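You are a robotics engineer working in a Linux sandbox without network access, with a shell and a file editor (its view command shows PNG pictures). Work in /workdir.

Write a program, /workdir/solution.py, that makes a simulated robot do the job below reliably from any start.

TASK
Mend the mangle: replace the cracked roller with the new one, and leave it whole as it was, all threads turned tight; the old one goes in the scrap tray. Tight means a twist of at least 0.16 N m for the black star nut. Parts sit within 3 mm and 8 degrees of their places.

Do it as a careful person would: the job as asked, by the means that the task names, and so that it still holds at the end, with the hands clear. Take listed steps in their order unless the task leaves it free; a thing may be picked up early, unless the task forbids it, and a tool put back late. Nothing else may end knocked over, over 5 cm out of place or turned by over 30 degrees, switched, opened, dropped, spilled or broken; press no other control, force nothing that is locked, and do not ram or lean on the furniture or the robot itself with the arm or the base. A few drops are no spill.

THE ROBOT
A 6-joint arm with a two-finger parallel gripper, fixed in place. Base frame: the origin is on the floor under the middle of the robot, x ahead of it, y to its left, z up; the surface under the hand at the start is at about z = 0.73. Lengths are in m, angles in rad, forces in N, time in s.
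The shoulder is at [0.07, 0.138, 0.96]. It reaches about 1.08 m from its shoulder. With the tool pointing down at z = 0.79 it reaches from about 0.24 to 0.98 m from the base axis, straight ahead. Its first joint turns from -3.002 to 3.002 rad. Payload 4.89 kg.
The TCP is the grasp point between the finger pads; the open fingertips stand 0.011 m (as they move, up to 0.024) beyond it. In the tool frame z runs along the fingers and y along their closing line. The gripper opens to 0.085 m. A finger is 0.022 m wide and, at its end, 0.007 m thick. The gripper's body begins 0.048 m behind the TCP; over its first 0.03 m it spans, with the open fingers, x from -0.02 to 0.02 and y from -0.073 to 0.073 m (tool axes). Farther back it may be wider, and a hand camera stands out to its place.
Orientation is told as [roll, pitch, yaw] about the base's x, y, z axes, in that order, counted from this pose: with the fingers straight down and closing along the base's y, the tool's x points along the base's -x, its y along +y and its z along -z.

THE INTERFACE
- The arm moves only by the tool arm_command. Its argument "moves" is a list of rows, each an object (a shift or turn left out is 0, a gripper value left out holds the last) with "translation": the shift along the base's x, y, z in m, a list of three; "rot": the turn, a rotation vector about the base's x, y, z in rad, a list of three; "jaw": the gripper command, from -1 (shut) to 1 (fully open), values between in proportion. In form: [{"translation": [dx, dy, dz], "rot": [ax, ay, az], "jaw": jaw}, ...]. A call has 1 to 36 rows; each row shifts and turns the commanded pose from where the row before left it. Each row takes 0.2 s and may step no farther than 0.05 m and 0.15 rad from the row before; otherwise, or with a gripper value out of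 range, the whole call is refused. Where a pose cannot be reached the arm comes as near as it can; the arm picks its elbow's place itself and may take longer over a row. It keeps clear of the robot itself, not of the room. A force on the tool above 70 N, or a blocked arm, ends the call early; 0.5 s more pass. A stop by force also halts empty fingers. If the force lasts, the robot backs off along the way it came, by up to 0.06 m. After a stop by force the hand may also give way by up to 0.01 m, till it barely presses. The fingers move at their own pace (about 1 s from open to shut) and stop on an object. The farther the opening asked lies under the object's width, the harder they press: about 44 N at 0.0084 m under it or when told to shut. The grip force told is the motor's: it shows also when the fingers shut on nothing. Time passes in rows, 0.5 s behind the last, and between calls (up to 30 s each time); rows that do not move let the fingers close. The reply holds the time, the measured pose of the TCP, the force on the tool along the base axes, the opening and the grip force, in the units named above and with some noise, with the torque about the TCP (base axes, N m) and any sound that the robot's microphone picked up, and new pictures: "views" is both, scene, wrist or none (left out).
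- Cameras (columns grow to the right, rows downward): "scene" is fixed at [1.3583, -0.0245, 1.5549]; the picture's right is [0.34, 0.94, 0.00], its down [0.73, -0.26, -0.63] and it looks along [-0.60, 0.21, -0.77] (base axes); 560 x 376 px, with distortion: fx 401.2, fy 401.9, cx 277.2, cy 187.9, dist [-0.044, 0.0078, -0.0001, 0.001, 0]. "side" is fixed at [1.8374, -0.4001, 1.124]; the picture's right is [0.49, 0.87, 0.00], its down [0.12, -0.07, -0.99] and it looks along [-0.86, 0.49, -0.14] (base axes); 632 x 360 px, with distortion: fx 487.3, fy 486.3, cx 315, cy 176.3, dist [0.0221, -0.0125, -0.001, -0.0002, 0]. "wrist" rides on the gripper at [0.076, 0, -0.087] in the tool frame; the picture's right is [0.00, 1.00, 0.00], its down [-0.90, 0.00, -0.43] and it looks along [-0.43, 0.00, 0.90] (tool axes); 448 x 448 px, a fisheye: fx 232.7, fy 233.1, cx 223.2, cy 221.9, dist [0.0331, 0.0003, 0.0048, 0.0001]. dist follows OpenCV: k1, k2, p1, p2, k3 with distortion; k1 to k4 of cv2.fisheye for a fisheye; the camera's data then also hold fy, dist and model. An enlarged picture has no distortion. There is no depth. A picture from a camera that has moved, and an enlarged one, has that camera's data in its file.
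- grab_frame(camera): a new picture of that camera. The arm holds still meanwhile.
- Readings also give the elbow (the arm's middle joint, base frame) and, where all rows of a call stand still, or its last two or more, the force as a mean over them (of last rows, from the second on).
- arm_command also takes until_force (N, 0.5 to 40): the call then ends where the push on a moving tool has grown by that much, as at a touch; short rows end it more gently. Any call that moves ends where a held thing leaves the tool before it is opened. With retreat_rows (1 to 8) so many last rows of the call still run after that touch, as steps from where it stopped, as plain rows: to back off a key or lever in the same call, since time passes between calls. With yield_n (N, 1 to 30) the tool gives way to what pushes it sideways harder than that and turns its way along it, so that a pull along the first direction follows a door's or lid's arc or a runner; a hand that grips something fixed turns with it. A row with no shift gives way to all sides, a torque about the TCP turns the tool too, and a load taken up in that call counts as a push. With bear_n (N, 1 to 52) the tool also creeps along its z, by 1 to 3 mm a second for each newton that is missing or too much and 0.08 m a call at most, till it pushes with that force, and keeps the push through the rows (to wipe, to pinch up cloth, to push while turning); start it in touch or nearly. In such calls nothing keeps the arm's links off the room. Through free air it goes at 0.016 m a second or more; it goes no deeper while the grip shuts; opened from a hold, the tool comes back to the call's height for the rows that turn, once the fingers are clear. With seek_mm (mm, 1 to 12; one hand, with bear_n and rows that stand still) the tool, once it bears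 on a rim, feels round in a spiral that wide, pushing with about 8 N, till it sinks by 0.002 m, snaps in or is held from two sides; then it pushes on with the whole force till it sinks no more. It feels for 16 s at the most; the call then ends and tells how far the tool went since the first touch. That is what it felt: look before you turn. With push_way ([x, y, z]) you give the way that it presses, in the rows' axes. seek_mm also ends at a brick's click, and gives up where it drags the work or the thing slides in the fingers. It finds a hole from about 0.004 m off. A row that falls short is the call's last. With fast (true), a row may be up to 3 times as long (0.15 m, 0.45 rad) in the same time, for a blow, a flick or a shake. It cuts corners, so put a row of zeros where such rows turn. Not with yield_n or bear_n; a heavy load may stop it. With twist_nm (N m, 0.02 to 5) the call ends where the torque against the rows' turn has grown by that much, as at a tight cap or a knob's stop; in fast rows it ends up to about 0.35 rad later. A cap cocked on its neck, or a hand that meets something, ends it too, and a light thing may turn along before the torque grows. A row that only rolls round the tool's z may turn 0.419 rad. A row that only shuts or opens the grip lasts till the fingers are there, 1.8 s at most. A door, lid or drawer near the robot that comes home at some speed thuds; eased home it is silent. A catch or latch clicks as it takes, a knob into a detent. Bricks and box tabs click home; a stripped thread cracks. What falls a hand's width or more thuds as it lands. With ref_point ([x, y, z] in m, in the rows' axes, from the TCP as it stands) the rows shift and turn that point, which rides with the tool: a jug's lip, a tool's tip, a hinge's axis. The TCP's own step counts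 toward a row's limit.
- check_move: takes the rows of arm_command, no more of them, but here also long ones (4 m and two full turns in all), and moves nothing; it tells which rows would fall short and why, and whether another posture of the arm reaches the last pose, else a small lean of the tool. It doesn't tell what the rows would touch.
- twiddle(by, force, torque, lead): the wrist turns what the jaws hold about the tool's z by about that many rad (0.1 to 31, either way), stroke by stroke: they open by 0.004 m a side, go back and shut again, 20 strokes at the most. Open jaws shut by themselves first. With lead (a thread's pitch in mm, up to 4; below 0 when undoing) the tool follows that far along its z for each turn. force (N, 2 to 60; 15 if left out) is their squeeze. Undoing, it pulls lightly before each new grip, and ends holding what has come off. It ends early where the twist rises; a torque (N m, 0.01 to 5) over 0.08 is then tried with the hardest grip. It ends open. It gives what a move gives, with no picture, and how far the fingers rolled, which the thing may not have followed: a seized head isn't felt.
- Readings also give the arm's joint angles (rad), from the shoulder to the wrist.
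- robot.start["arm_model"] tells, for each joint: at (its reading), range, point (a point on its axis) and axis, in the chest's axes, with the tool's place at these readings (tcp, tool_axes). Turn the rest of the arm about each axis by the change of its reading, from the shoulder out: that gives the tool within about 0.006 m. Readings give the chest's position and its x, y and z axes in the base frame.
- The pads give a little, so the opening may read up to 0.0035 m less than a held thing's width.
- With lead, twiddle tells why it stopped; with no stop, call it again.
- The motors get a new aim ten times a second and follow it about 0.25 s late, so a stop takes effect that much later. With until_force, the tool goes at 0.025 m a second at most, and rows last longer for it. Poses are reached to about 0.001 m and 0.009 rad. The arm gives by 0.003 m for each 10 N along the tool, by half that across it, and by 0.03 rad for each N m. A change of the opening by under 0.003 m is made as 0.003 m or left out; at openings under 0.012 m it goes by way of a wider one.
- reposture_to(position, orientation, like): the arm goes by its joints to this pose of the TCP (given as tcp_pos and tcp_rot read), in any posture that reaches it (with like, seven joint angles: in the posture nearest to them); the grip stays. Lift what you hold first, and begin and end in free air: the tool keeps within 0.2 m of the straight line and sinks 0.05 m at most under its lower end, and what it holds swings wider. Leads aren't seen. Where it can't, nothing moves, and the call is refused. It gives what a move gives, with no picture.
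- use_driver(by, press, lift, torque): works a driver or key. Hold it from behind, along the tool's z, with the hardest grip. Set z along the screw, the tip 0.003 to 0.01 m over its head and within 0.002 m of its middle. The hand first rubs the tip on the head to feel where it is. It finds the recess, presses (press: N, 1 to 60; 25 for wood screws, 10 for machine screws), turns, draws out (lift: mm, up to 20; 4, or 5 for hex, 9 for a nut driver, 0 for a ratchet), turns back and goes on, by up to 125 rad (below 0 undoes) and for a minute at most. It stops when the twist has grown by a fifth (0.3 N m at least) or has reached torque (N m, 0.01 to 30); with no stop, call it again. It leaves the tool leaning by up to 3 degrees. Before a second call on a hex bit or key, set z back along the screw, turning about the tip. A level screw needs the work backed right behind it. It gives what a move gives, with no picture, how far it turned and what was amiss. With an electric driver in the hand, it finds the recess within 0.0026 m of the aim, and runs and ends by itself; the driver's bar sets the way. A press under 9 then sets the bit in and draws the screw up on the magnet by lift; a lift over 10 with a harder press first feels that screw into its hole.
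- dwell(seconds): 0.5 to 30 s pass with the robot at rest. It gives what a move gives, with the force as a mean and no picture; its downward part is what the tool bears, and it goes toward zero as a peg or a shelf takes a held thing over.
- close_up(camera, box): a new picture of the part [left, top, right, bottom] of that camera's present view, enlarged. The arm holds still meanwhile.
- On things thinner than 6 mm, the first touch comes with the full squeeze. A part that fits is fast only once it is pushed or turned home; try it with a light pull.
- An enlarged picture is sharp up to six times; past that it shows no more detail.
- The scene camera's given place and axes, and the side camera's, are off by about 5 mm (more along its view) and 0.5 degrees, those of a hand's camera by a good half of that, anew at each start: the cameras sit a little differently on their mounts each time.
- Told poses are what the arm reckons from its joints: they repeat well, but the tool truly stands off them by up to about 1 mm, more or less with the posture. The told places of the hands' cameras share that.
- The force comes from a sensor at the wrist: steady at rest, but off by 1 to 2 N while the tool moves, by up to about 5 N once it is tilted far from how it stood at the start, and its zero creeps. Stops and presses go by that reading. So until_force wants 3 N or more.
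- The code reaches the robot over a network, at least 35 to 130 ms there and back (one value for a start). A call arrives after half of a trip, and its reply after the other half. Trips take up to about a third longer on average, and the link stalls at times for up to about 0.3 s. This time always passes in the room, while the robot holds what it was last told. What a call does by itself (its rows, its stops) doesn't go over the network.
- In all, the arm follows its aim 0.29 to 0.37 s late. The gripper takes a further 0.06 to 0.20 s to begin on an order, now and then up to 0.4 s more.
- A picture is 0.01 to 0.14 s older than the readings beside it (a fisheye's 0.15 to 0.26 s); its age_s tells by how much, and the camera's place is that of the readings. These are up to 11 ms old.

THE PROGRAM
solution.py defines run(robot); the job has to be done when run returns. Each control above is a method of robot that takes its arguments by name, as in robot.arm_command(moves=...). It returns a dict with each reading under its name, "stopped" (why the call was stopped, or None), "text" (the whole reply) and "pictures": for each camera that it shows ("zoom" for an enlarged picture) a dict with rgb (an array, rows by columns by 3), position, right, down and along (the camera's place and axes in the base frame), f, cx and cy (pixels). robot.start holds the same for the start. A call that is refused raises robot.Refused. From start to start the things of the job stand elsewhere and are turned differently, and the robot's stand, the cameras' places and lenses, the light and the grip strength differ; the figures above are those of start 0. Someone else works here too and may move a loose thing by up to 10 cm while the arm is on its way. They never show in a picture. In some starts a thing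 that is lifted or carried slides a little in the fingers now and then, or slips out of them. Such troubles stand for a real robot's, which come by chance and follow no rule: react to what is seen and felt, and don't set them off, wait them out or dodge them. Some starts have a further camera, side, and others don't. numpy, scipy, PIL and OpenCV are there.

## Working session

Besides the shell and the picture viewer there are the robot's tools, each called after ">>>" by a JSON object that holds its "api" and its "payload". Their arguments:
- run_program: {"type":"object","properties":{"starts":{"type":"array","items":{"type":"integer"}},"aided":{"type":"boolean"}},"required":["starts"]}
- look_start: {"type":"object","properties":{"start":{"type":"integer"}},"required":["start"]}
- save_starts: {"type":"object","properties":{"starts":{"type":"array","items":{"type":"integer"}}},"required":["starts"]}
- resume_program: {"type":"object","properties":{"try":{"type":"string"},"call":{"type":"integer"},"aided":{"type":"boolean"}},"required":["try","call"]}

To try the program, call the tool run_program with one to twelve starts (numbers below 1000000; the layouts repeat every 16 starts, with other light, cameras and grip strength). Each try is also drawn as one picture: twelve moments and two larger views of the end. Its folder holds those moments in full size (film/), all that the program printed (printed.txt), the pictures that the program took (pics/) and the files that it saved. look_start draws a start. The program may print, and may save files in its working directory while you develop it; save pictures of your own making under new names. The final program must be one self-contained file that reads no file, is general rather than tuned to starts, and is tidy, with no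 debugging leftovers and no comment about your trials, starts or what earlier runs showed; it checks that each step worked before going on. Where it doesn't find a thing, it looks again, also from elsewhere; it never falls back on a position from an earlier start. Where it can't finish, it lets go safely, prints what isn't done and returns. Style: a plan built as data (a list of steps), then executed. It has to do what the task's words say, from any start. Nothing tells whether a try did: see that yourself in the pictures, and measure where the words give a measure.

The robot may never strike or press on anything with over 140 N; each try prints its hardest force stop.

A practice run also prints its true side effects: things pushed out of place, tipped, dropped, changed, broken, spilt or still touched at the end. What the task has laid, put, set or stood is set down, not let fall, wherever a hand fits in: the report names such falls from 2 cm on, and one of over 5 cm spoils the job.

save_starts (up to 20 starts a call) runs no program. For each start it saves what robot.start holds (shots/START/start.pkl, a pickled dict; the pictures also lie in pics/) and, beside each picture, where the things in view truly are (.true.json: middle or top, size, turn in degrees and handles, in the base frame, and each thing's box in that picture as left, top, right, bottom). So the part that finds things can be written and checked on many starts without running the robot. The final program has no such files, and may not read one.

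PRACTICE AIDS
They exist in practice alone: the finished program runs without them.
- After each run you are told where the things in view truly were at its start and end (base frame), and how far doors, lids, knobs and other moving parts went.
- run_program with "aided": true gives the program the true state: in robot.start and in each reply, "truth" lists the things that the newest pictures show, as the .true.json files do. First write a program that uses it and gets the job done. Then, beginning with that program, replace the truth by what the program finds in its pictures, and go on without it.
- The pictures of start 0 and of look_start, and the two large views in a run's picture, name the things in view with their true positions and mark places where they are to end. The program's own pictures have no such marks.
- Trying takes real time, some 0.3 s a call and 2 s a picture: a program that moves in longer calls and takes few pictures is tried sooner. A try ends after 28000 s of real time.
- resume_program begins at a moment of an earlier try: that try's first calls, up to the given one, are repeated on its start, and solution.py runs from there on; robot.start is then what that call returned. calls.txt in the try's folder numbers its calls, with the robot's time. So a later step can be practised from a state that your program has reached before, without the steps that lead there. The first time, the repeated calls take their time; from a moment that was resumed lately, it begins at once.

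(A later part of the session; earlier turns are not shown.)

```bash
cd /workdir && sed -n 1,330p dev/p5_job.py
```

```text
# ---------------------------------------------------------------- the steps

SNUG, FIRM = 0.15, 0.5  # N m: the twist at which a nut has come down, and that to which it is drawn up
HOLDS = 0.26  # N m that a tight nut withstands backward
PLAY = 0.0025  # how far a part may stay above its place
REGRIP = 2.4  # the wrist's roll at which a stroke begins
TIP = -0.52  # the hand's pitch when it takes a tumbled part to tip it up


class Job(Workplace):

    def __init__(self, robot):
        super().__init__(robot)
        self.way_home = Pose()
        self.hints, self.shunned, self.blocked = [], [], []

    # ------------------------------------------------------------ looking round

    def take_hints(self):
        """Where the fixed cameras seem to show the mangle, and after that a fan of places before the arm."""
        hints = []
        for name, picture in self.robot.start['pictures'].items():
            if name != 'wrist':
                hints += self.guesses([View(picture)], self.frame, lie(0), SHOULDER + 0.3 * X, 1.0)[:2 if name == 'scene' else 1]
        self.hints = [pose for _, pose in ranked(hints, 3) if 0.3 < radius_of(pose.p) < 1.1]
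        for angle in (0, -0.6, 0.6, -1.2, 1.2):
            self.hints.append(Pose(SHOULDER + turn(angle * Z) @ outward(self.arm.hand.p) * 0.7).at_height(TABLE))

    def find_mangle(self):
        """Checks one hint after the other with the hand's camera, from a safe distance."""
        home = np.array(self.robot.start['tcp_pos'])
        for _ in self.hints:
            hint, self.hints = self.hints[0], self.hints[1:] + self.hints[:1]
            spin = np.copysign(1.57, self.arm.spin)
            for radius, z in ((radius_of(home), max(home[2], 1.02)), (max(radius_of(hint.p) - 0.25, 0.4), 1.02)):
                self.move(upright((SHOULDER + radius * outward(hint.p)) * [1, 1, 0] + z * Z, spin))
            self.put(self.frame, hint)
            self.far_views.append(self.look())
            if self.spot(self.far_views[-1:], self.frame, 0.3, SURE):
                for view in self.far_views:
                    self.balance(view)
                return
        raise Trouble('the mangle is not to be found')

    def survey(self):
        """Looks at the mangle from all round: that corrects the hand camera's told place and shows the free table."""
        frame = self.frame
        views = self.views_round(frame.pose.p, HIGH)
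        for spin, end in zip(np.copysign(0.8, self.arm.spin) * np.array([3, 1, -1, -3]), (-1, 1, -1, 1)):
            place = frame.pose([0.06 * end, 0, 0])
            place[2] = TRAVEL
            self.move(within_reach(upright(place - max(radius_of(place) - 0.88, 0) * outward(place), spin)))
            views.append(self.look())
        places = [frame.pose.p[:2] for view in views if self.spot([view], frame)]
        if len(places) < 5:
            self.find_mangle()
            raise Trouble('the mangle is not seen from all round')
        pose = Pose.flat([*np.mean(places, 0), TABLE], frame.pose.yaw)
        pose, fix = fit(views, FRAME.joined(self.riders()), pose, reach=0.012, fix=self.fix)
        pose, fix = fit(views, FRAME, pose, reach=0.003, others=self.riders(), fix=fix)
        self.put(frame, pose)
        if sum(view.agreement(FRAME, pose, self.known(frame)) < SEEN for view in views) > 1:
            raise Trouble('the views of the mangle do not agree')
        self.fix, frame.slack = fix, ON_TABLE
        for view in self.far_views:
            view.correct(fix)
        self.map_table(self.far_views + views)
        for thing in (self.new, self.tray):
            if not self.spot(self.far_views + views[:3], thing, 0.55):
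                self.sweep(thing)
        self.map_table(self.far_views + views)
        point, way = self.tray.pose.p[:2], unit(np.cross(self.new.pose.p - self.tray.pose.p, Z))[:2]
        self.back = point, way * np.sign((point - pose.p[:2]) @ way)

    # ------------------------------------------------------------ taking and setting down

    def grasps(self, part, grip):
        """The poses in which the hand can take a part, each with its cost. Small loose parts may also be taken aslant or crosswise."""
        place = part.pose.p
        if part.tumbled and not part.long:
            axes, grip = self.tipping_axes(part)[0], 0.02 * Z
        else:
            axes = Pose.flat(place, part.pose.yaw)
        hands = [(0, pose * Pose(grip)) for pose in part.alike(axes)]
        if not part.seated and not part.long:
            for pose, yaw, pitch in itertools.product(part.alike(axes), (0, np.pi / 2), (0, -0.25, 0.25, -0.5, 0.5)):
                hands.append((8 + 4 * abs(pitch) + yaw, pose * Pose(R=turn(yaw * Z) @ turn(pitch * Y)) * Pose(grip + 0.004 * abs(pitch) * Z)))
        return [(cost + 20 * sum(norm(hand.p - other.p) < 0.02 and norm(rotvec(hand.R @ other.R.T)) < 0.2 for other in self.blocked),
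                 within_reach(hand, place)) for cost, hand in hands]

    def grasp(self, part, spin=None, grip=None):
        """Looks at a part and shuts the fingers on it."""
        arm = self.arm

        def hand():
            if part.shape is NUT and part.seated:
                return upright((self.frame.pose * part.seat).at_height(part.pose.p[2]).p + part.grip, arm.spin)
            choices = self.grasps(part, part.grip if grip is None else grip)
            return best((-cost - self.awkward(pose, part, spin), pose) for cost, pose in choices)[1]

        for stand in (lambda: within_reach(hand().at_height(TRAVEL)), lambda: hand() * Pose(0.032 * Z))[:1 + int(part.pose.p[2] < 0.825)]:
            self.open_for(part.width(hand()))
            self.find(part, stand)
        if part.shape is NUT and part.seated:
            arm.roll(self.biting(part, spin or 0))
        goal = hand()
        self.open_for(part.width(goal))
        if norm(rotvec(goal.R @ arm.aim.R.T)) > 0.15:
            self.move(goal * Pose(0.032 * Z))
        self.close_on(part, goal)

    def open_for(self, width):
        if abs(self.arm.width - width - 0.018) > 0.003:
            self.arm.jaws(width + 0.018)

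    def close_on(self, part, goal):
        arm = self.arm
        arm.go(goal * Pose(0.03 * Z))
        if arm.feel(goal, 8, 0.005):
            self.blocked.append(goal)
            part.astray = not part.seated
            raise Trouble(f'the fingers met something on their way to the {part.name}')
        arm.jaws(0)
        if abs(arm.width - part.width(goal)) > 0.003:
            part.astray = not part.seated
            raise Trouble(f'the fingers have not got the {part.name}')
        self.span = arm.width
        self.note_hold(part)

    def note_hold(self, part):
        """The fingers centre a part and square it up, all but its tilt between the pads."""
        hold = self.arm.hand.inv() * part.pose
        across = unit(hold.R[1] * [1, 1, 0]) if part.shape is NUT else np.round(hold.R[1])
        self.held, self.hold = part, Pose(hold.p * [1, 0, 1], turn(swing(hold.R @ across, Y)) @ hold.R)

    def release(self, margin=0.016):
        part, self.held = self.held, None
        part.pose = self.arm.hand * self.hold
        part.bite = self.arm.hand.yaw - self.frame.pose.yaw if part.seated else None
        self.arm.jaws(self.span + margin)

    def lower(self):
        """Lets the held part down where it is, till it touches, and draws the hand back."""
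        self.arm.feel(self.arm.aim.at_height(TABLE), 5)
        self.held.astray = True
        self.release()
        self.arm.go(self.arm.aim * Pose(0.04 * Z))

    def draw_out(self, part, force=15):
        """Lifts the held part off its seat, unless it sticks."""
        start = self.arm.aim
        if self.arm.feel(start + part.depth * Z, force, 0.004):
            self.mind_grip()
            self.arm.go(start)
            return False
        part.seated = False
        return True

    def take(self, part):
        if self.held is not part:
            self.stand_up(part)
            self.grasp(part)
            self.look(lifted=False)
            if not self.draw_out(part):
                self.release()
                raise Trouble(f'the {part.name} sticks')
        if part.tumbled:
            self.lower()
            raise Trouble(f'the {part.name} is not upright')
        self.arm.rise()

    def carrying(self, place):
        """The hand's pose that brings the held part to this place, where it can the same way round as it was."""
        part = self.held
        hands = [pose * self.hold.inv() for pose in part.alike(place)]
        costs = [self.awkward(hand, part) + 8 * (k > 0 and part.shape is not NUT) + 1000 * (hand.R[2, 2] < 0.7) for k, hand in enumerate(hands)]
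        return hands[np.argmin(costs)]

    def set_down(self, part, place, base=None, depth=0.04):
        """Lowers the held part onto place(), which may depend on the thing base, and lets go once it lies there."""
        arm = self.arm

        def over(height):
            hand = self.carrying(place()) + depth * Z
            return within_reach(hand.at_height(max(hand.p[2], height)))

        if base:
            self.find(base, lambda: over(TRAVEL))
            self.find(base, lambda: over(0))
        else:
            self.move(over(0))
            self.look()
        goal = self.carrying(place())
        arm.go(goal + depth * Z)
        arm.feel(goal + -0.008 * Z)
        if base is self.frame and arm.hand.p[2] > goal.p[2] + PLAY:
            arm.settle()
        self.look()
        miss = abs(part.pose.p[2] - place().p[2]) + min(part.size, 0.1) * angle_between(part.pose.R[:, 2], place().R[:, 2]) / 2
        if miss > (0.007 if base else 0.012):
            raise Trouble(f'the {part.name} does not come down onto its place')
        self.release()
        part.pose, part.seated = part.pose.at_height(place().p[2]), base is self.frame
        arm.go(arm.aim + 0.04 * Z)
        if miss > PLAY or not self.spot([self.look()], part):
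            self.seek(part)
        if part.pose.p[2] > place().p[2] + PLAY or part.off(part.pose, place()) > (0.01 if base is self.frame else 0.025):
            raise Trouble(f'the {part.name} has not stayed in its place')

    def free_cells(self, clearance, stride):
        """Free places on the table within easy reach."""
        cells = self.grid[::stride, ::stride].reshape(-1, 2)
        return cells[(clearance(cells) > 0.03) & (np.abs(radius_of(cells) - 0.64) < 0.23)]

    def risk(self, cells):
        """What places cost for lying far back, near the table's edge or near an earlier mishap."""
        cost = 10 * np.maximum(self.behind(cells) + 0.05, 0) + 1.5 * np.maximum(0.16 - self.room([])(cells), 0)
        return cost + sum(10 * np.maximum(0.12 - norm(cells - place[:2]), 0) for place in self.shunned)

    def free_spot(self, part, taken):
        """A place on the table near the mangle with room for the part and the fingers."""
        clearance = self.room(taken)
        cells = self.free_cells(clearance, 2)
        risk = self.risk(cells)
        spine = np.linspace(-1, 1, 9)[:, None] * max(part.size - 0.016, 0) * X
        choices = []
        for swivel in np.radians(np.arange(-90, 90, 15) if part.long else [0]):
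            yaw = self.frame.pose.yaw + swivel
            room = clearance(cells[:, None] + (spine @ turn(yaw * Z).T)[:, :2]).min(1)
            cost = risk + norm(cells - (self.frame.pose * part.seat).p[:2]) + 0.05 * abs(swivel) + 15 * np.maximum(0.065 - room, 0)
            choices += [(-cost[k], Pose.flat([*cells[k], TABLE], yaw) * part.lies[0]) for k in np.argsort(cost)[:8] if room[k] > 0.03]
        if not choices:
            raise Trouble(f'there is no room on the table for the {part.name}')
        return best(choices)[1]

    def lay_aside(self, part):
        self.take(part)
        taken = self.known(part)
        if self.bar.seated:
            taken.append((BAR, self.free_spot(self.bar, taken)))
        place = self.free_spot(part, taken)
        self.shunned.append(place.p)
        self.set_down(part, lambda: place)
        self.shunned.pop()

    def scrap(self, part):
        self.take(part)
        self.set_down(part, lambda: self.tray.pose * part.lies[1], self.tray)

    def install(self, part):
        self.take(part)
        if not part.long and (self.hold.R[2, 2] < 0.98 or part.shape is BLOCK and abs(self.hold.R[1, 1]) < 0.9):
            self.lay_aside(part)
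            self.take(part)
        short = FREE_RUN * (part.shape is NUT)
        self.set_down(part, lambda: self.frame.pose * part.seat + short * Z, self.frame, part.depth - short)

    # ------------------------------------------------------------ parts that have fallen

    @staticmethod
    def tipping_axes(part):
        """Level axes at a tumbled part's middle such that turning it about their y brings its top up; upside down, it has several."""
        ways = [pose.R[:, 0] for pose in part.alike(part.pose)] if part.pose.R[2, 2] < -0.85 else [-part.pose.R[:, 2]]
        return [Pose.flat(part.pose.p, np.arctan2(way[1], way[0])) for way in ways]

    def roomiest(self, part, choices):
        """Of these axes, those where the leaning hand and the wrist have the most room to tip the part, with their score."""
        clearance = self.room(self.known(part))

        def leeway(axes):
            _, stretch, joints = posture(axes * Pose(R=turn((TIP + np.pi / 2) * Y)))
            if stretch > LONGEST - 0.02 or abs(spin_of(axes)) > 1.7:
                return -1.0
            return min(clearance(axes(np.outer(np.linspace(-0.1, 0.16, 8), X))).min(), clearance(joints).min(), 0.075)

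        places = np.array([axes.p for axes in choices])
        costs = 0.05 * self.risk(places[:, :2]) + 0.01 * norm(places - part.pose.p)
        return best((leeway(axes) - cost, axes) for axes, cost in zip(choices, costs))

    def make_room(self, part):
        """Returns the axes about which a tumbled part can be tipped where it lies, or else carries it to a better place."""
        height = TABLE - (part.shape.corners @ part.pose.R[2]).min()
        cells = self.free_cells(self.room(self.known(part)), 6)
        most, roomy = self.roomiest(part, [upright([*cell, height], spin) for cell in cells for spin in (-1.5, -1, -0.5, 0.5, 1, 1.5)])
        score, axes = self.roomiest(part, self.tipping_axes(part))
        if score > most - 0.015:
            return axes
        self.grasp(part)
        self.arm.rise()
        place = roomy * self.tipping_axes(part)[0].inv() * part.pose
        self.set_down(part, lambda: place)
        return None

    def tip(self, part, axes):
        """Turns a tumbled part toward upright, by a quarter turn at most."""
        arm = self.arm
        pitches = TIP + np.linspace(0, min(angle_between(part.pose.R[:, 2], Z), np.pi / 2), 13)
        hands = [axes * Pose(R=turn(pitch * Y)) * Pose(0.0205 * Z) for pitch in pitches]
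        self.open_for(part.width(axes))
        self.move(axes + 0.08 * Z)
        self.close_on(part, hands[0])
        arm.go(*[hand + 0.02 * Z for hand in hands], step=0.01)
        self.mind_grip()
        self.lower()
        arm.go(axes + 0.1 * Z)

    def topple(self, bar):
        """Lays the bar over from its side onto its face."""
        self.grasp(bar, grip=0.026 * Z)
        lean = Pose(bar.pose.p + 0.015 * Z, turn(-0.6 * unit(bar.pose.lean)))
        self.arm.go(self.arm.aim + 0.015 * Z, lean * Pose(-bar.pose.p) * self.arm.aim, step=0.01)
        self.lower()

    def stand_up(self, part):
        """Finds a part that has gone astray, and tips it till it stands upright."""
        for _ in range(9):
            if part.astray:
                self.seek(part)
            if not part.tumbled:
                return
            if part.long:
                self.topple(part)
            elif axes := self.make_room(part):
                self.tip(part, axes)
        raise Trouble(f'the {part.name} will not stand upright')

    # ------------------------------------------------------------ the nuts
```

```bash
cd /workdir && sed -n 330,600p dev/p5_job.py; cat dev/tail.py dev/x_common.py dev/x_a.py dev/build.sh
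```

```text
    def biting(self, nut, spin):
        """The wrist's roll near spin at which the fingers meet the nut's rim as they left it, so that they don't turn it as they shut."""
        if nut.bite is None:
            return spin
        return spin + wrap(upright(nut.pose.p, spin).yaw - self.frame.pose.yaw - nut.bite, nut.period)

    def regrip(self, nut, spin):
        arm = self.arm
        self.release(0.011)
        spin = self.biting(nut, spin)
        arm.roll(spin)
        arm.go(upright((self.frame.pose * nut.seat).at_height(arm.aim.p[2]).p, spin))
        arm.jaws(0)
        self.note_hold(nut)
        self.mind_grip()

    def run_out(self, nut):
        """How far the hand holds the nut above its seat."""
        return self.arm.aim.p[2] - nut.grip[2] - nut.seat.p[2] - TABLE

    def unscrew(self, nut):
        self.stand_up(nut)
        if not nut.seated:
            return
        self.grasp(nut, REGRIP)
        for _ in range(14):
            if not self.arm.roll(-SPIN, PITCH * (self.run_out(nut) < FREE_RUN)):
                raise Trouble(f'the {nut.name} does not turn')
            if self.run_out(nut) > FREE_RUN and self.draw_out(nut, 6):
                return
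            self.regrip(nut, REGRIP)
        raise Trouble(f'the {nut.name} does not come off')

    def screw_down(self, nut):
        if not nut.seated:
            self.install(nut)
        self.doubt_nuts()
        self.grasp(nut, -REGRIP)
        for _ in range(14):
            near = self.run_out(nut) < 0.0012
            if self.arm.roll(SPIN, PITCH * (self.run_out(nut) > 0), 0.16 if near else 0.4, twist_nm=SNUG):
                self.regrip(nut, -REGRIP)
            elif self.run_out(nut) < 0.003:
                return self.tighten(nut)
            else:
                self.arm.roll(-SPIN, PITCH)
                raise Trouble(f'the {nut.name} binds before it is down')
        raise Trouble(f'the {nut.name} does not run down its thread')

    def draw_up(self, nut):
        """Turns the held nut in short steps till it takes the twist FIRM or the fingers slip on it; tells how far it gave."""
        arm, turned, gave, most = self.arm, 0.0, 0.0, 0.0
        while arm.twist < FIRM and (most < HOLDS or turned < gave + 0.7):
            if arm.spin > SPIN - 0.1:
                self.regrip(nut, -1.0)
            step = np.interp(arm.twist, (0.25, 0.45), (0.06, 0.03))
            if turned > 12 or not arm.roll(arm.spin + step):
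                raise Trouble(f'the {nut.name} does not get tight')
            turned += step
            if arm.twist > most + 0.03 or arm.twist < HOLDS / 2:
                most, gave = arm.twist, turned
        return gave

    def holds(self):
        """Whether the held nut withstands the twist HOLDS backward."""
        for _ in range(20):
            self.arm.roll(self.arm.spin - 0.012)
            if self.arm.twist < -HOLDS:
                return True
        return False

    def doubt_nuts(self):
        for nut in self.nuts:
            nut.tight = False

    def tighten(self, nut):
        """Draws a nut up, tries it backward and draws it up again. Where it gives, the other nut is no longer sure."""
        arm = self.arm
        if self.held is not nut:
            self.grasp(nut, 0)
        elif abs(arm.spin) > 1.5:
            self.regrip(nut, 0)
        gave = self.draw_up(nut)
        holds = self.holds()
        if not holds:
            arm.roll(arm.spin - 0.6)
        if max(gave, self.draw_up(nut)) > 0.4:
            self.doubt_nuts()
        self.release()
        arm.rise()
        nut.pose, nut.tight = nut.pose.at_height(TABLE + nut.seat.p[2]), holds

    def slacken(self, nut):
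        self.grasp(nut, 1.5)
        self.arm.roll(-1.5, PITCH)
        self.release()
        self.arm.rise()

    def even_up(self):
        """Tightening one nut can ease the other: goes from one to the other till both hold. Failing that, begins anew with the weaker."""
        for anew in range(4):
            order = sorted(self.nuts, key=lambda nut: nut.tight)
            if anew:
                for nut in order:
                    self.slacken(nut)
                self.doubt_nuts()
            for nut in order * 2 + order[:1]:
                if not nut.tight:
                    self.tighten(nut)
            if all(nut.tight for nut in self.nuts):
                return
        print('  both nuts are drawn up, but one turns back more easily than the other')

    # ------------------------------------------------------------ the whole mangle

    def stand_for_mangle(self, home, margin, reach):
        """The free pose nearest to home that the mangle can be carried to, with both nuts within reach."""
        now, clearance = self.frame.pose, self.room(self.known(*self.mangle()))
        outline = np.array([(x, y, 0) for x in np.linspace(-0.134, 0.134, 10) for y in both(0.054)] + [(x, 0, 0) for x in (-0.19, -0.14, 0.14, 0.19)])
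        places = level_grid(home.p, 0.3, 0.01).reshape(-1, 1, 2)
        least, choices = min(clearance(now(outline)).min(), 0.015), []
        for swivel in np.radians(np.arange(-60, 61, 10)):
            change = wrap(home.yaw + swivel - now.yaw, np.pi)
            rooms = [clearance(now.p[:2] + share * (places - now.p[:2]) + (outline @ turn((now.yaw + share * change) * Z).T)[:, :2]).min(1)
                     for share in np.linspace(0, 1, 7)[1:]]
            studs = places + np.outer(both(STUD_X), turn((now.yaw + change) * Z)[:2, 0])
            cost = (norm(places[:, 0] - home.p[:2]) + 0.1 * abs(swivel) + 4 * np.maximum(margin - rooms[-1], 0)
                    + 100 * (np.min(rooms, 0) < least) + 100 * (radius_of(studs).max(1) > reach))
            choices.append((-cost.min(), Pose.flat([*places[cost.argmin(), 0], TABLE], now.yaw + change)))
        merit, pose = best(choices)
        if merit < -100:
            raise Trouble('there is no free way for the mangle')
        return pose

    def shift_mangle(self, margin, reach):
        """Carries the whole mangle by its bar, just clear of the table, and notes its way home."""
        arm, frame = self.arm, self.frame
        self.grasp(self.bar, 0, 0.005 * Z)
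        home = frame.pose * self.way_home
        goal = self.stand_for_mangle(home, margin, reach)
        self.held, start = None, arm.aim
        try:
            arm.go(start + 0.013 * Z, step=0.003)
            arm.send(arm.rows([goal * frame.pose.inv() * start + 0.013 * Z], 0.012, 0.06))
            self.put(frame, Pose.flat((arm.hand * start.inv() * frame.pose).at_height(TABLE).p, arm.hand.yaw - start.yaw + frame.pose.yaw))
            arm.send(arm.rows([arm.aim.at_height(start.p[2] - 0.001)], 0.003))
            arm.jaws(0.05)
            arm.rise()
            self.find(frame, lambda: within_reach(arm.aim.at_height(0.93)))
        finally:
            self.way_home = frame.pose.inv() * home
        if frame.off(frame.pose, goal) > 0.015:
            raise Trouble('the mangle has not arrived')

    def draw_near(self):
        if max(radius_of(self.frame.pose(nut.seat.p)) for nut in self.nuts) > 0.885:
            self.shift_mangle(0.04, 0.86)

    def put_back(self):
        if self.frame.off(self.way_home, Pose()) > 0.015:
            self.shift_mangle(0.005, np.inf)

    def inspect(self):
        """Looks the closed mangle over from all round; a nut that is not down on the bar is screwed on anew."""
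        views = self.views_round(self.frame.pose.p, 0.93)
        for part in (self.bar, *self.nuts):
            if not self.spot(views, part):
                self.seek(part)
        for nut in self.nuts:
            if not nut.seated or nut.pose.p[2] > TABLE + nut.seat.p[2] + PLAY:
                self.unscrew(nut)
                self.install(nut)
                self.screw_down(nut)
                self.even_up()
                raise Trouble(f'the {nut.name} was not down on the bar')
        if self.bar.off(self.bar.pose, self.frame.pose * self.bar.seat) > 0.012:
            raise Trouble('the spring bar is not seen in its place')

    def withdraw(self):
        """Sets down whatever is still in the hand, and brings the hand clear."""
        if self.held:
            self.lower()
        self.arm.rise()
        place = (self.frame.pose or self.arm.hand).at_height(1.0).p
        self.move(within_reach(upright(place - 0.1 * outward(place), self.arm.spin)))

    def recover(self, afresh):
        """Brings the hand up into free air, with the part if that is loose in it; afresh: the part is laid aside, to be taken anew."""
        if self.held and self.held.seated:
            self.release()
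        try:
            self.mind_grip()
        except Trouble as trouble:
            print(f'  {trouble}')
        if not self.held:
            self.arm.jaws(0.05)
        self.arm.rise()
        if self.held and afresh:
            self.lay_aside(self.held)


PLAN = [
    ('look for the mangle', Job.take_hints),
    ('make sure of the mangle', Job.find_mangle),
    ('survey the table', Job.survey),
    ('bring the mangle within reach', Job.draw_near),
    ('unscrew the {}', Job.unscrew, 'first nut'),
    ('lay the {} aside', Job.lay_aside, 'first nut'),
    ('unscrew the {}', Job.unscrew, 'second nut'),
    ('lay the {} aside', Job.lay_aside, 'second nut'),
    ('lay the {} aside', Job.lay_aside, 'spring bar'),
    ('lay the {} aside', Job.lay_aside, 'first block'),
    ('lay the {} aside', Job.lay_aside, 'second block'),
    ('put the {} in the scrap tray', Job.scrap, 'cracked roller'),
    ('fit the {}', Job.install, 'new roller'),
    ('fit the {}', Job.install, 'first block'),
    ('fit the {}', Job.install, 'second block'),
    ('fit the {}', Job.install, 'spring bar'),
    ('set the {} on its stud', Job.install, 'first nut'),
    ('screw the {} down', Job.screw_down, 'first nut'),
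    ('set the {} on its stud', Job.install, 'second nut'),
    ('screw the {} down', Job.screw_down, 'second nut'),
    ('make sure that both nuts are tight', Job.even_up),
    ('look the mangle over', Job.inspect),
    ('put the mangle back', Job.put_back),
    ('withdraw the hand', Job.withdraw),
]


def attempt(job, step, names, tries=8):
    for number in range(tries):
        try:
            if number:
                job.recover(afresh=number % 2 == 0)
            step(job, *(job.things[name] for name in names))
            return True
        except (Trouble, ValueError, RuntimeError) as trouble:
            print(f'  {trouble}')
    return False


def run(robot):
    job = Job(robot)
    for number, (words, step, *names) in enumerate(PLAN):
        print(words.format(*names))
        if not attempt(job, step, names):
            attempt(job, lambda job: job.recover(afresh=True), (), 1)
            attempt(job, Job.withdraw, (), 2)
            print('Not done: ' + '; '.join(words.format(*names) for words, _, *names in PLAN[number:]))
            return
    print('The mangle is mended.')


# ================= DEV ONLY =================
import pickle, time, traceback
np.set_printoptions(precision=1, suppress=True, linewidth=170)
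LOG = []
import builtins; TRACE = []
def print(*a, **k):
    line = ' '.join(map(str, a)); TRACE.append(line)
    if (line.startswith('  ') and not line.startswith('   ') and not line.startswith('  [call') and not line.startswith('  fix')) or line[:1] in 'NT' or globals().get('VERBOSE'): builtins.print(line)
class Rec:
    def __init__(s, robot):
        s.r = robot; s.start = robot.start; s.Refused = robot.Refused; s.truth = robot.start.get('truth'); s.t = 0; LOG.append(('start', {}, robot.start))
    def __getattr__(s, name):
        def call(**k):
            r = getattr(s.r, name)(**k); LOG.append((name, k, r)); s.t = r.get('t', s.t)
            if r.get('pictures'): s.truth = r.get('truth')
            if r.get('stopped') or r.get('heard'): print('      #%d t%.0f STOP %s %s F%s z%.4f' % (len(LOG) - 1, s.t, (r.get('stopped') or '')[:90], r.get('heard') or '', r.get('wrist_force'), r['tcp_pos'][2]))
            return r
        return call
TN = {'mangle': 'mangle', 'scrap tray': 'scrap tray', 'spring bar': 'wooden spring bar', 'cracked roller': 'cracked roller', 'new roller': 'new roller', 'block': 'pressure block', 'nut': 'black star nut'}
def err(job, thing):
    tr = getattr(job.robot, 'truth', None)
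    if not tr or thing.pose is None: return ''
    n = [v for k, v in TN.items() if thing.name.endswith(k)][0]
    c = [t for t in tr if t['name'] == n and 'centre' in t]
    if not c: return '(no truth)'
    t = min(c, key=lambda t: norm(np.array(t['centre']) - thing.pose.p)); p = thing.pose.p
    if n == 'mangle': p = p + 0.023 * np.array([np.cos(np.radians(t['yaw'])), np.sin(np.radians(t['yaw'])), 0]) + 0.065 * Z
    return 'ERR %s yaw %.1f tilt %s' % ((p - t['centre']) * 1000, np.degrees(wrap(thing.pose.yaw - np.radians(t['yaw']), thing.period)), t.get('tilt'))
AG = []; MS = []
_ag = View.agreement
def ag(s, *a, **k):
    AG.append(_ag(s, *a, **k)); return AG[-1]
View.agreement = ag
_match = Workplace.match
def match(s, views, thing, *a):
    r = _match(s, views, thing, *a); MS.append((thing, *r)); return r
Workplace.match = match
def ps(p): return 'None' if p is None else '%s y%.1f l%s' % (p.p * 1000, np.degrees(p.yaw), np.degrees(p.lean[:2]) if p.R[2, 2] > 0.85 else 'UP%s' % (p.R[2] * 10))
_spot = Workplace.spot
def spot(s, view, thing, *a):
    t0 = time.time(); n = len(MS); r = _spot(s, view, thing, *a)
    ms = sorted([m[1:] for m in MS[n:] if m[0] is thing], key=lambda m: -m[0]) or [(0, Pose())]
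    rival = max([m[0] for m in ms if norm(m[1].p - ms[0][1].p) > 0.008], default=0)
    print('    #%d spot %s %s %.2f/%.2f n%d %s %s %.1fs' % (len(LOG) - 1, thing.name, 'ok' if r else 'MISSED', ms[0][0], rival, len(ms), ps(thing.pose), err(s, thing), time.time() - t0)); return r
Workplace.spot = spot
_held = Workplace.see_held
def see_held(s, view, lifted):
    n = len(AG); h = s.hold
    try: _held(s, view, lifted)
    finally: print('    #%d held %s %.2f n%d %s moved %s %s' % (len(LOG) - 1, s.held.name, max(AG[n:]), len(AG) - n, ps(s.hold), (s.hold.p - h.p) * 1000, err(s, s.held)))
Workplace.see_held = see_held
_roll = Arm.roll
def roll(s, spin, lead=0.0, step=0.4, **k):
    s0 = s.spin; r = _roll(s, spin, lead, step, **k); TW.append('%.0f' % (s.twist * 100))
    if s.width < 0.034 and abs(spin - s0) > 0.2: print('      #%d roll q6 %.3f p %s F %s Mz %.2f w %.1f' % (len(LOG) - 1, s.spin, s.hand.p * 1000, s.force, s.twist, s.width * 1000))
    return r
Arm.roll = roll
TW = []
def logged(name):
    f = getattr(Job, name)
    def g(s, *a):
        TW.clear(); s0 = s.arm.spin; r = f(s, *a); print('    #%d %s %s -> %s roll %.2f: %s' % (len(LOG) - 1, name, s.held and s.held.name, r, s.arm.spin - s0, ' '.join(TW))); return r
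    setattr(Job, name, g)
logged('draw_up'); logged('holds')
_settle = Arm.settle
def settle(s):
    p = s.hand.p; _settle(s); print('  settle #%d moved %s F %s' % (len(LOG) - 1, (s.hand.p - p) * 1000, s.force)); print('    ' + s.reply['text'][:400].replace('\n', ' | '))
Arm.settle = settle
_attempt = attempt
def attempt(job, step, names, *a):
    global JOB
    JOB = job; print('  [call %d, t %.0f, real %.0f]' % (len(LOG) - 1, job.robot.t, time.time() - T0))
    r = _attempt(job, step, names, *a)
    if step is Job.survey: print('  fix', job.fix * 1000, ps(job.frame.pose), err(job, job.frame))
    return r
_run = run
def run(robot):
    global T0
    T0 = time.time(); robot = Rec(robot)
    try:
        _run(robot)
        if 'extra' in globals(): extra(JOB)
    except Exception: print(traceback.format_exc())
    finally:
        print('  [end call %d, t %.0f, real %.0f]' % (len(LOG) - 1, robot.t, time.time() - T0))
        if not globals().get('VERBOSE'): open('trace.txt', 'w').write('\n'.join(TRACE) + '\n'); pickle.dump([(n, k, {**{a: b for a, b in r.items() if a != 'text'}, 'pictures': {c: {a: b for a, b in p.items() if a != 'rgb'} for c, p in r.get('pictures', {}).items()}}) for n, k, r in LOG], open('log.pkl', 'wb'))

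LAYS = np.array([[0.951, 0.149], [0.441, -0.433], [0.758, 0.091], [0.966, 0.053], [0.709, 0.163], [0.787, 0.152], [0.498, 0.638], [0.387, -0.575], [0.878, -0.037], [0.931, -0.038], [0.364, -0.558], [0.906, 0.028], [0.9, -0.066], [0.72, 0.411], [0.476, -0.637], [0.452, -0.589]])
def layout(robot):
    t = [t for t in robot.start['truth'] if t['name'] == 'mangle' and 'centre' in t][0]
    return int(norm(LAYS - t['centre'][:2]).argmin())
def verdict(job):
    tr = [t for t in job.robot.grab_frame(camera='scene')['truth'] if 'centre' in t]; t0 = [t for t in job.robot.start['truth'] if t['name'] == 'mangle' and 'centre' in t][0]
    m = [t for t in tr if t['name'] == 'mangle'][0]; F = Pose.flat([*m['centre'][:2], TABLE], np.radians(m['yaw'])) * Pose(-0.023 * X)
    print('  END mangle moved %s yaw %.0f;' % ((np.array(m['centre']) - t0['centre'])[:2] * 1000, m['yaw'] - t0['yaw']), '; '.join('%s %s t%s' % (t['name'].split()[-1][:3] if 'roller' not in t['name'] else t['name'][:3], (F.inv()(t['centre']) * 1000).round().astype(int).tolist(), t.get('tilt')) for t in tr if t['name'] in list(TN.values())[2:]))
MIS = {2: {'first nut': (2, 0), 'second nut': (0, 2.2)}, 3: {'first nut': (-1.8, 1.8)}, 4: {'first block': (1.8, 0), 'second block': (0, 2.5)},
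       5: {'spring bar': (2.2, 0), 'second nut': (0, -3)}, 6: {'new roller': (2.5, 0), 'first block': (-2.5, 1.5)}}
_set_down = Job.set_down
def set_down(s, part, place, base=None, depth=0.04):
    off = MIS.get(layout(s.robot), {}).pop(part.name, None) if base is s.frame else None
    if off:
        print('  forced offset', part.name, off); true = place; place = lambda: true() + s.frame.pose.R @ np.r_[off, 0] / 1000
    return _set_down(s, part, place, base, depth)
Job.set_down = set_down
def extra(job):
    verdict(job)
    if not all(n.seated for n in job.nuts): return
    job.way_home = Pose([0.0, 0.02, 0]); job.shift_mangle(0.02, 0.86)
    for nut in job.nuts:
        job.grasp(nut, 0); TW.clear()
        for _ in range(12): job.arm.roll(job.arm.spin - 0.012)
        print('  after carry', nut.name, nut.tight, ' '.join(TW)); job.release(); job.arm.rise()
#!/bin/bash
# build.sh            -> final solution.py ; build.sh dev [extra.py] -> with logging
cd /workdir
cat dev/p1_model.py dev/p2_vision.py dev/p3_arm.py dev/p4_place.py dev/p5_job.py > solution.py
if [ "$1" = dev ]; then cat dev/tail.py $2 >> solution.py; fi
python3 -m py_compile solution.py && wc -l solution.py
```

```bash
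cd /workdir && sed -n 14,85p runs/019_start35/trace.txt | cut -c1-190
```

```text
    #17 spot mangle ok 0.71/0.00 n1 [943.7  50.7 722.5] y10.2 l[-0.2  0.6] ERR [ 0.3  1.7 -7.5] yaw 0.2 tilt 0 0.4s
    #17 spot new roller ok 0.59/0.53 n28 [913.6 236.6 757. ] y169.1 l[-0.1 -0.6] ERR [0.6 1.6 0. ] yaw -0.9 tilt 0 38.8s
    #17 spot scrap tray ok 0.56/0.51 n20 [565.1  91.7 730. ] y4.2 l[0. 0.] ERR [  0.1  -3.3 -15. ] yaw 0.2 tilt 0 15.8s
  fix [ 1.4  2.  -7.2 -3.  -2.3  1.7] [943.6  50.  730. ] y9.8 l[-0.  0.] ERR [ 0.3  1.  -0. ] yaw -0.2 tilt 0
bring the mangle within reach
  [call 17, t 38, real 119]
    #20 spot mangle ok 0.59/0.00 n1 [943.6  50.4 730. ] y9.7 l[-0.  0.] ERR [ 0.2  1.4 -0. ] yaw -0.3 tilt 0 0.1s
    #20 spot spring bar ok 0.81/0.00 n1 [943.6  51.  832. ] y9.6 l[-0.2  0.6] ERR [-0.4  1.  -0. ] yaw -0.4 tilt 3 0.1s
    #30 spot mangle ok 0.57/0.00 n1 [799.2 -10.7 730. ] y19.1 l[ 0. -0.] ERR [-0.1  0.8  0. ] yaw 0.1 tilt 0 0.1s
unscrew the first nut
  [call 30, t 83, real 181]
    #32 spot mangle ok 0.64/0.00 n1 [800.3 -11.3 730. ] y18.8 l[0. 0.] ERR [1.  0.2 0. ] yaw -0.2 tilt 0 0.1s
    #32 spot first nut ok 0.70/0.00 n4 [686.9 -50.5 845.8] y18.6 l[ 0.4 -0.4] ERR [ 0.9  0.5 -0.2] yaw -0.4 tilt 0 0.2s
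      #37 roll q6 -2.798 p [687.2 -51.6 865.9] F [ 0.  -4.5  0.2] Mz -0.03 w 29.7
      #42 roll q6 -2.796 p [686.9 -51.5 867.3] F [-0.7 -5.3 -0.2] Mz -0.02 w 29.7
      #47 roll q6 -2.805 p [687.1 -51.5 868.4] F [-0.8 -5.5  0.3] Mz -0.04 w 29.7
      #52 roll q6 -2.806 p [687.2 -51.5 869.9] F [ 1.3 -3.7 -0.2] Mz -0.04 w 29.7
      #57 roll q6 -2.798 p [687.  -51.8 871.1] F [-0.8 -4.5 -0.4] Mz -0.01 w 29.7
      #62 roll q6 -2.803 p [687.2 -51.4 873. ] F [ 0.9 -3.2 -0.6] Mz -0.02 w 29.7
      #67 roll q6 -2.798 p [686.8 -51.3 874.1] F [ 1.2 -4.1 -2.5] Mz -0.02 w 29.7
      #68 t164 STOP stopped in row 3: the force on the tool changed by as much as was asked; the commanded pos  F[-1.6, 1.3, -0.7] z0.8740
      #74 roll q6 -2.798 p [687.2 -50.3 873.7] F [-2.1 -2.3 -0.3] Mz 0.02 w 29.7
lay the first nut aside
  [call 75, t 179, real 347]
    #78 held first nut 0.80 n45 [  2.7   0.1 -20.9] y111.6 l[-0.  -0.4] moved [1.1 0.1 0. ] ERR [-0.5  1.9 -0.8] yaw 0.3 tilt 0
      #80 t190 STOP stopped in row 17: the force on the tool changed by as much as was asked; the commanded po  F[-0.5, 0.5, 0.9] z0.7581
    #81 held first nut 0.69 n52 [  2.7   0.2 -20.9] y112.0 l[-0.1 -1.3] moved [-0.   0.1 -0. ] ERR [-0.7  1.  -0.8] yaw 0.2 tilt 0
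    #84 spot first nut ok 0.79/0.00 n4 [554.7 -50.7 738. ] y-164.3 l[0.7 0.3] ERR [-0.3  0.3 -0. ] yaw -3.3 tilt 0 0.1s
unscrew the second nut
  [call 84, t 195, real 373]
    #86 spot mangle ok 0.62/0.00 n1 [798.7 -10.8 730. ] y18.4 l[ 0. -0.] ERR [-0.6  0.7  0. ] yaw -0.6 tilt 0 0.1s
    #86 spot second nut ok 0.72/0.00 n4 [912.4  28.3 845.8] y19.8 l[-0.3  0.1] ERR [-0.6  0.3 -0.2] yaw 0.8 tilt 0 0.2s
      #91 roll q6 -2.803 p [912.3  28.1 865.5] F [ 0.2  3.  -1.1] Mz -0.01 w 29.2
      #96 roll q6 -2.803 p [912.2  28.2 867.5] F [-0.8  3.3  1.2] Mz -0.03 w 29.2
      #101 roll q6 -2.800 p [912.5  28.  868.3] F [ 0.   3.8 -1.5] Mz 0.00 w 29.2
      #106 roll q6 -2.800 p [912.1  28.1 870. ] F [-1.7  2.8  0.7] Mz -0.01 w 29.2
      #111 roll q6 -2.805 p [912.   28.2 871.5] F [-0.6  3.7  0.5] Mz -0.02 w 28.8
      #116 roll q6 -2.803 p [911.9  28.2 873.1] F [0.1 3.7 0.2] Mz 0.00 w 28.8
      #121 roll q6 -2.803 p [912.2  28.  873.7] F [-0.3  3.4 -0.3] Mz -0.02 w 29.2
      #122 t276 STOP stopped in row 3: the force on the tool changed by as much as was asked; the commanded pos  F[0.6, 0.8, -0.1] z0.8737
      #128 roll q6 -2.798 p [911.9  28.  874.2] F [-3.3  4.4  0.2] Mz 0.03 w 29.2
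      #129 t289 STOP stopped in row 4: the force on the tool changed by as much as was asked; the commanded pos  F[-0.8, 3.7, 0.9] z0.8815
      #135 roll q6 -2.794 p [914.3  26.8 872.7] F [3.4 3.3 0.1] Mz -0.29 w 29.2
      #136 t302 STOP stopped in row 3: the force on the tool changed by as much as was asked; the commanded pos  F[3.6, 1.8, -0.1] z0.8728
      #142 roll q6 -2.796 p [912.8  27.5 874.1] F [ 6.8  5.5 -0.3] Mz -0.26 w 29.2
      #143 t316 STOP stopped in row 3: the force on the tool changed by as much as was asked; the commanded pos  F[2.9, 2.7, 0.3] z0.8742
      #149 roll q6 -2.800 p [912.8  27.1 874.2] F [7.5 4.9 0.1] Mz -0.26 w 29.2
      #150 t329 STOP stopped in row 3: the force on the tool changed by as much as was asked; the commanded pos  F[2.4, 2.8, 1.4] z0.8742
      #156 roll q6 -2.801 p [912.5  27.5 874.6] F [5.5 6.1 1.3] Mz -0.22 w 29.2
      #157 t342 STOP stopped in row 3: the force on the tool changed by as much as was asked; the commanded pos  F[3.3, 3.3, 0.1] z0.8752
      #163 t353 STOP stopped in row 7: the held thing left the tool; the commanded pose is now the measured one  F[0.7, -0.2, -0.2] z0.8740
      #163 roll q6 0.180 p [912.2  19.5 874. ] F [ 0.7 -0.2 -0.2] Mz 0.01 w 0.0
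  the second nut does not turn
    #168 spot mangle ok 0.66/0.38 n17 [789.2   1.9 730. ] y25.6 l[-0. -0.] ERR [-0.1  2.   0. ] yaw -0.4 tilt 0 1.8s
    #168 spot second nut ok 0.78/0.00 n4 [897.9  52.9 854.8] y18.9 l[0.1 0.3] ERR [-0.1  0.9  0.8] yaw 0.9 tilt 0 1.9s
    #170 spot mangle ok 0.51/0.00 n1 [789.7   1.5 730. ] y25.2 l[-0. -0.] ERR [0.4 1.6 0. ] yaw -0.8 tilt 0 0.1s
    #170 spot second nut ok 0.80/0.00 n4 [898.   52.8 854.8] y18.4 l[-0.2 -0.2] ERR [-0.   0.8  0.8] yaw 0.4 tilt 0 0.2s
      #175 roll q6 -2.800 p [898.1  52.7 874.1] F [ 0.2  0.1 -0.3] Mz 0.02 w 29.9
lay the second nut aside
  [call 176, t 375, real 683]
    #179 held second nut 0.77 n4 [  0.2   0.1 -19.2] y149.9 l[-0.1 -0.7] moved [0.  0.1 0. ] ERR [ 0.  -0.3  1.2] yaw 1.2 tilt 0
      #181 t386 STOP stopped in row 16: the force on the tool changed by as much as was asked; the commanded po  F[-0.1, 0.4, 0.4] z0.7582
    #182 held second nut 0.59 n52 [  0.2   0.  -19.2] y148.4 l[-0.1 -1.8] moved [-0. -0. -0.] ERR [0.1 0.3 1. ] yaw -0.3 tilt 0
    #185 spot second nut ok 0.57/0.00 n4 [834.1 151.  738. ] y-156.4 l[ 1.  -0.8] ERR [0.1 1.  0. ] yaw -0.4 tilt 0 0.1s
lay the spring bar aside
  [call 185, t 391, real 708]
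    #187 spot mangle ok 0.59/0.00 n1 [789.5   1.7 730. ] y25.4 l[-0. -0.] ERR [0.1 1.8 0. ] yaw -0.6 tilt 0 0.1s
    #187 spot spring bar ok 0.84/0.00 n1 [790.5   0.6 832. ] y25.4 l[0.2 0.3] ERR [0.5 0.6 0. ] yaw -0.6 tilt 3 0.1s
    #191 held spring bar 0.69 n1 [ 11.7   0.3 -20.4] y-0.3 l[-0.  -0.1] moved [-0.2  0.3 -0. ] ERR [-0.1  0.2  0. ] yaw -0.6 tilt 2
    #195 held spring bar 0.82 n1 [ 11.7   0.2 -20.4] y-0.3 l[ 0.  -0.6] moved [ 0.  -0.1 -0. ] ERR [-0.1  0.4  0.5] yaw -0.6 tilt 2
      #197 t413 STOP stopped in row 17: the force on the tool changed by as much as was asked; the commanded po  F[0.3, 0.4, 1.9] z0.7572
    #198 held spring bar 0.92 n1 [ 11.7   0.2 -20.4] y-0.3 l[ 0.  -0.3] moved [0. 0. 0.] ERR [0.  0.1 0.8] yaw -0.6 tilt 1
```

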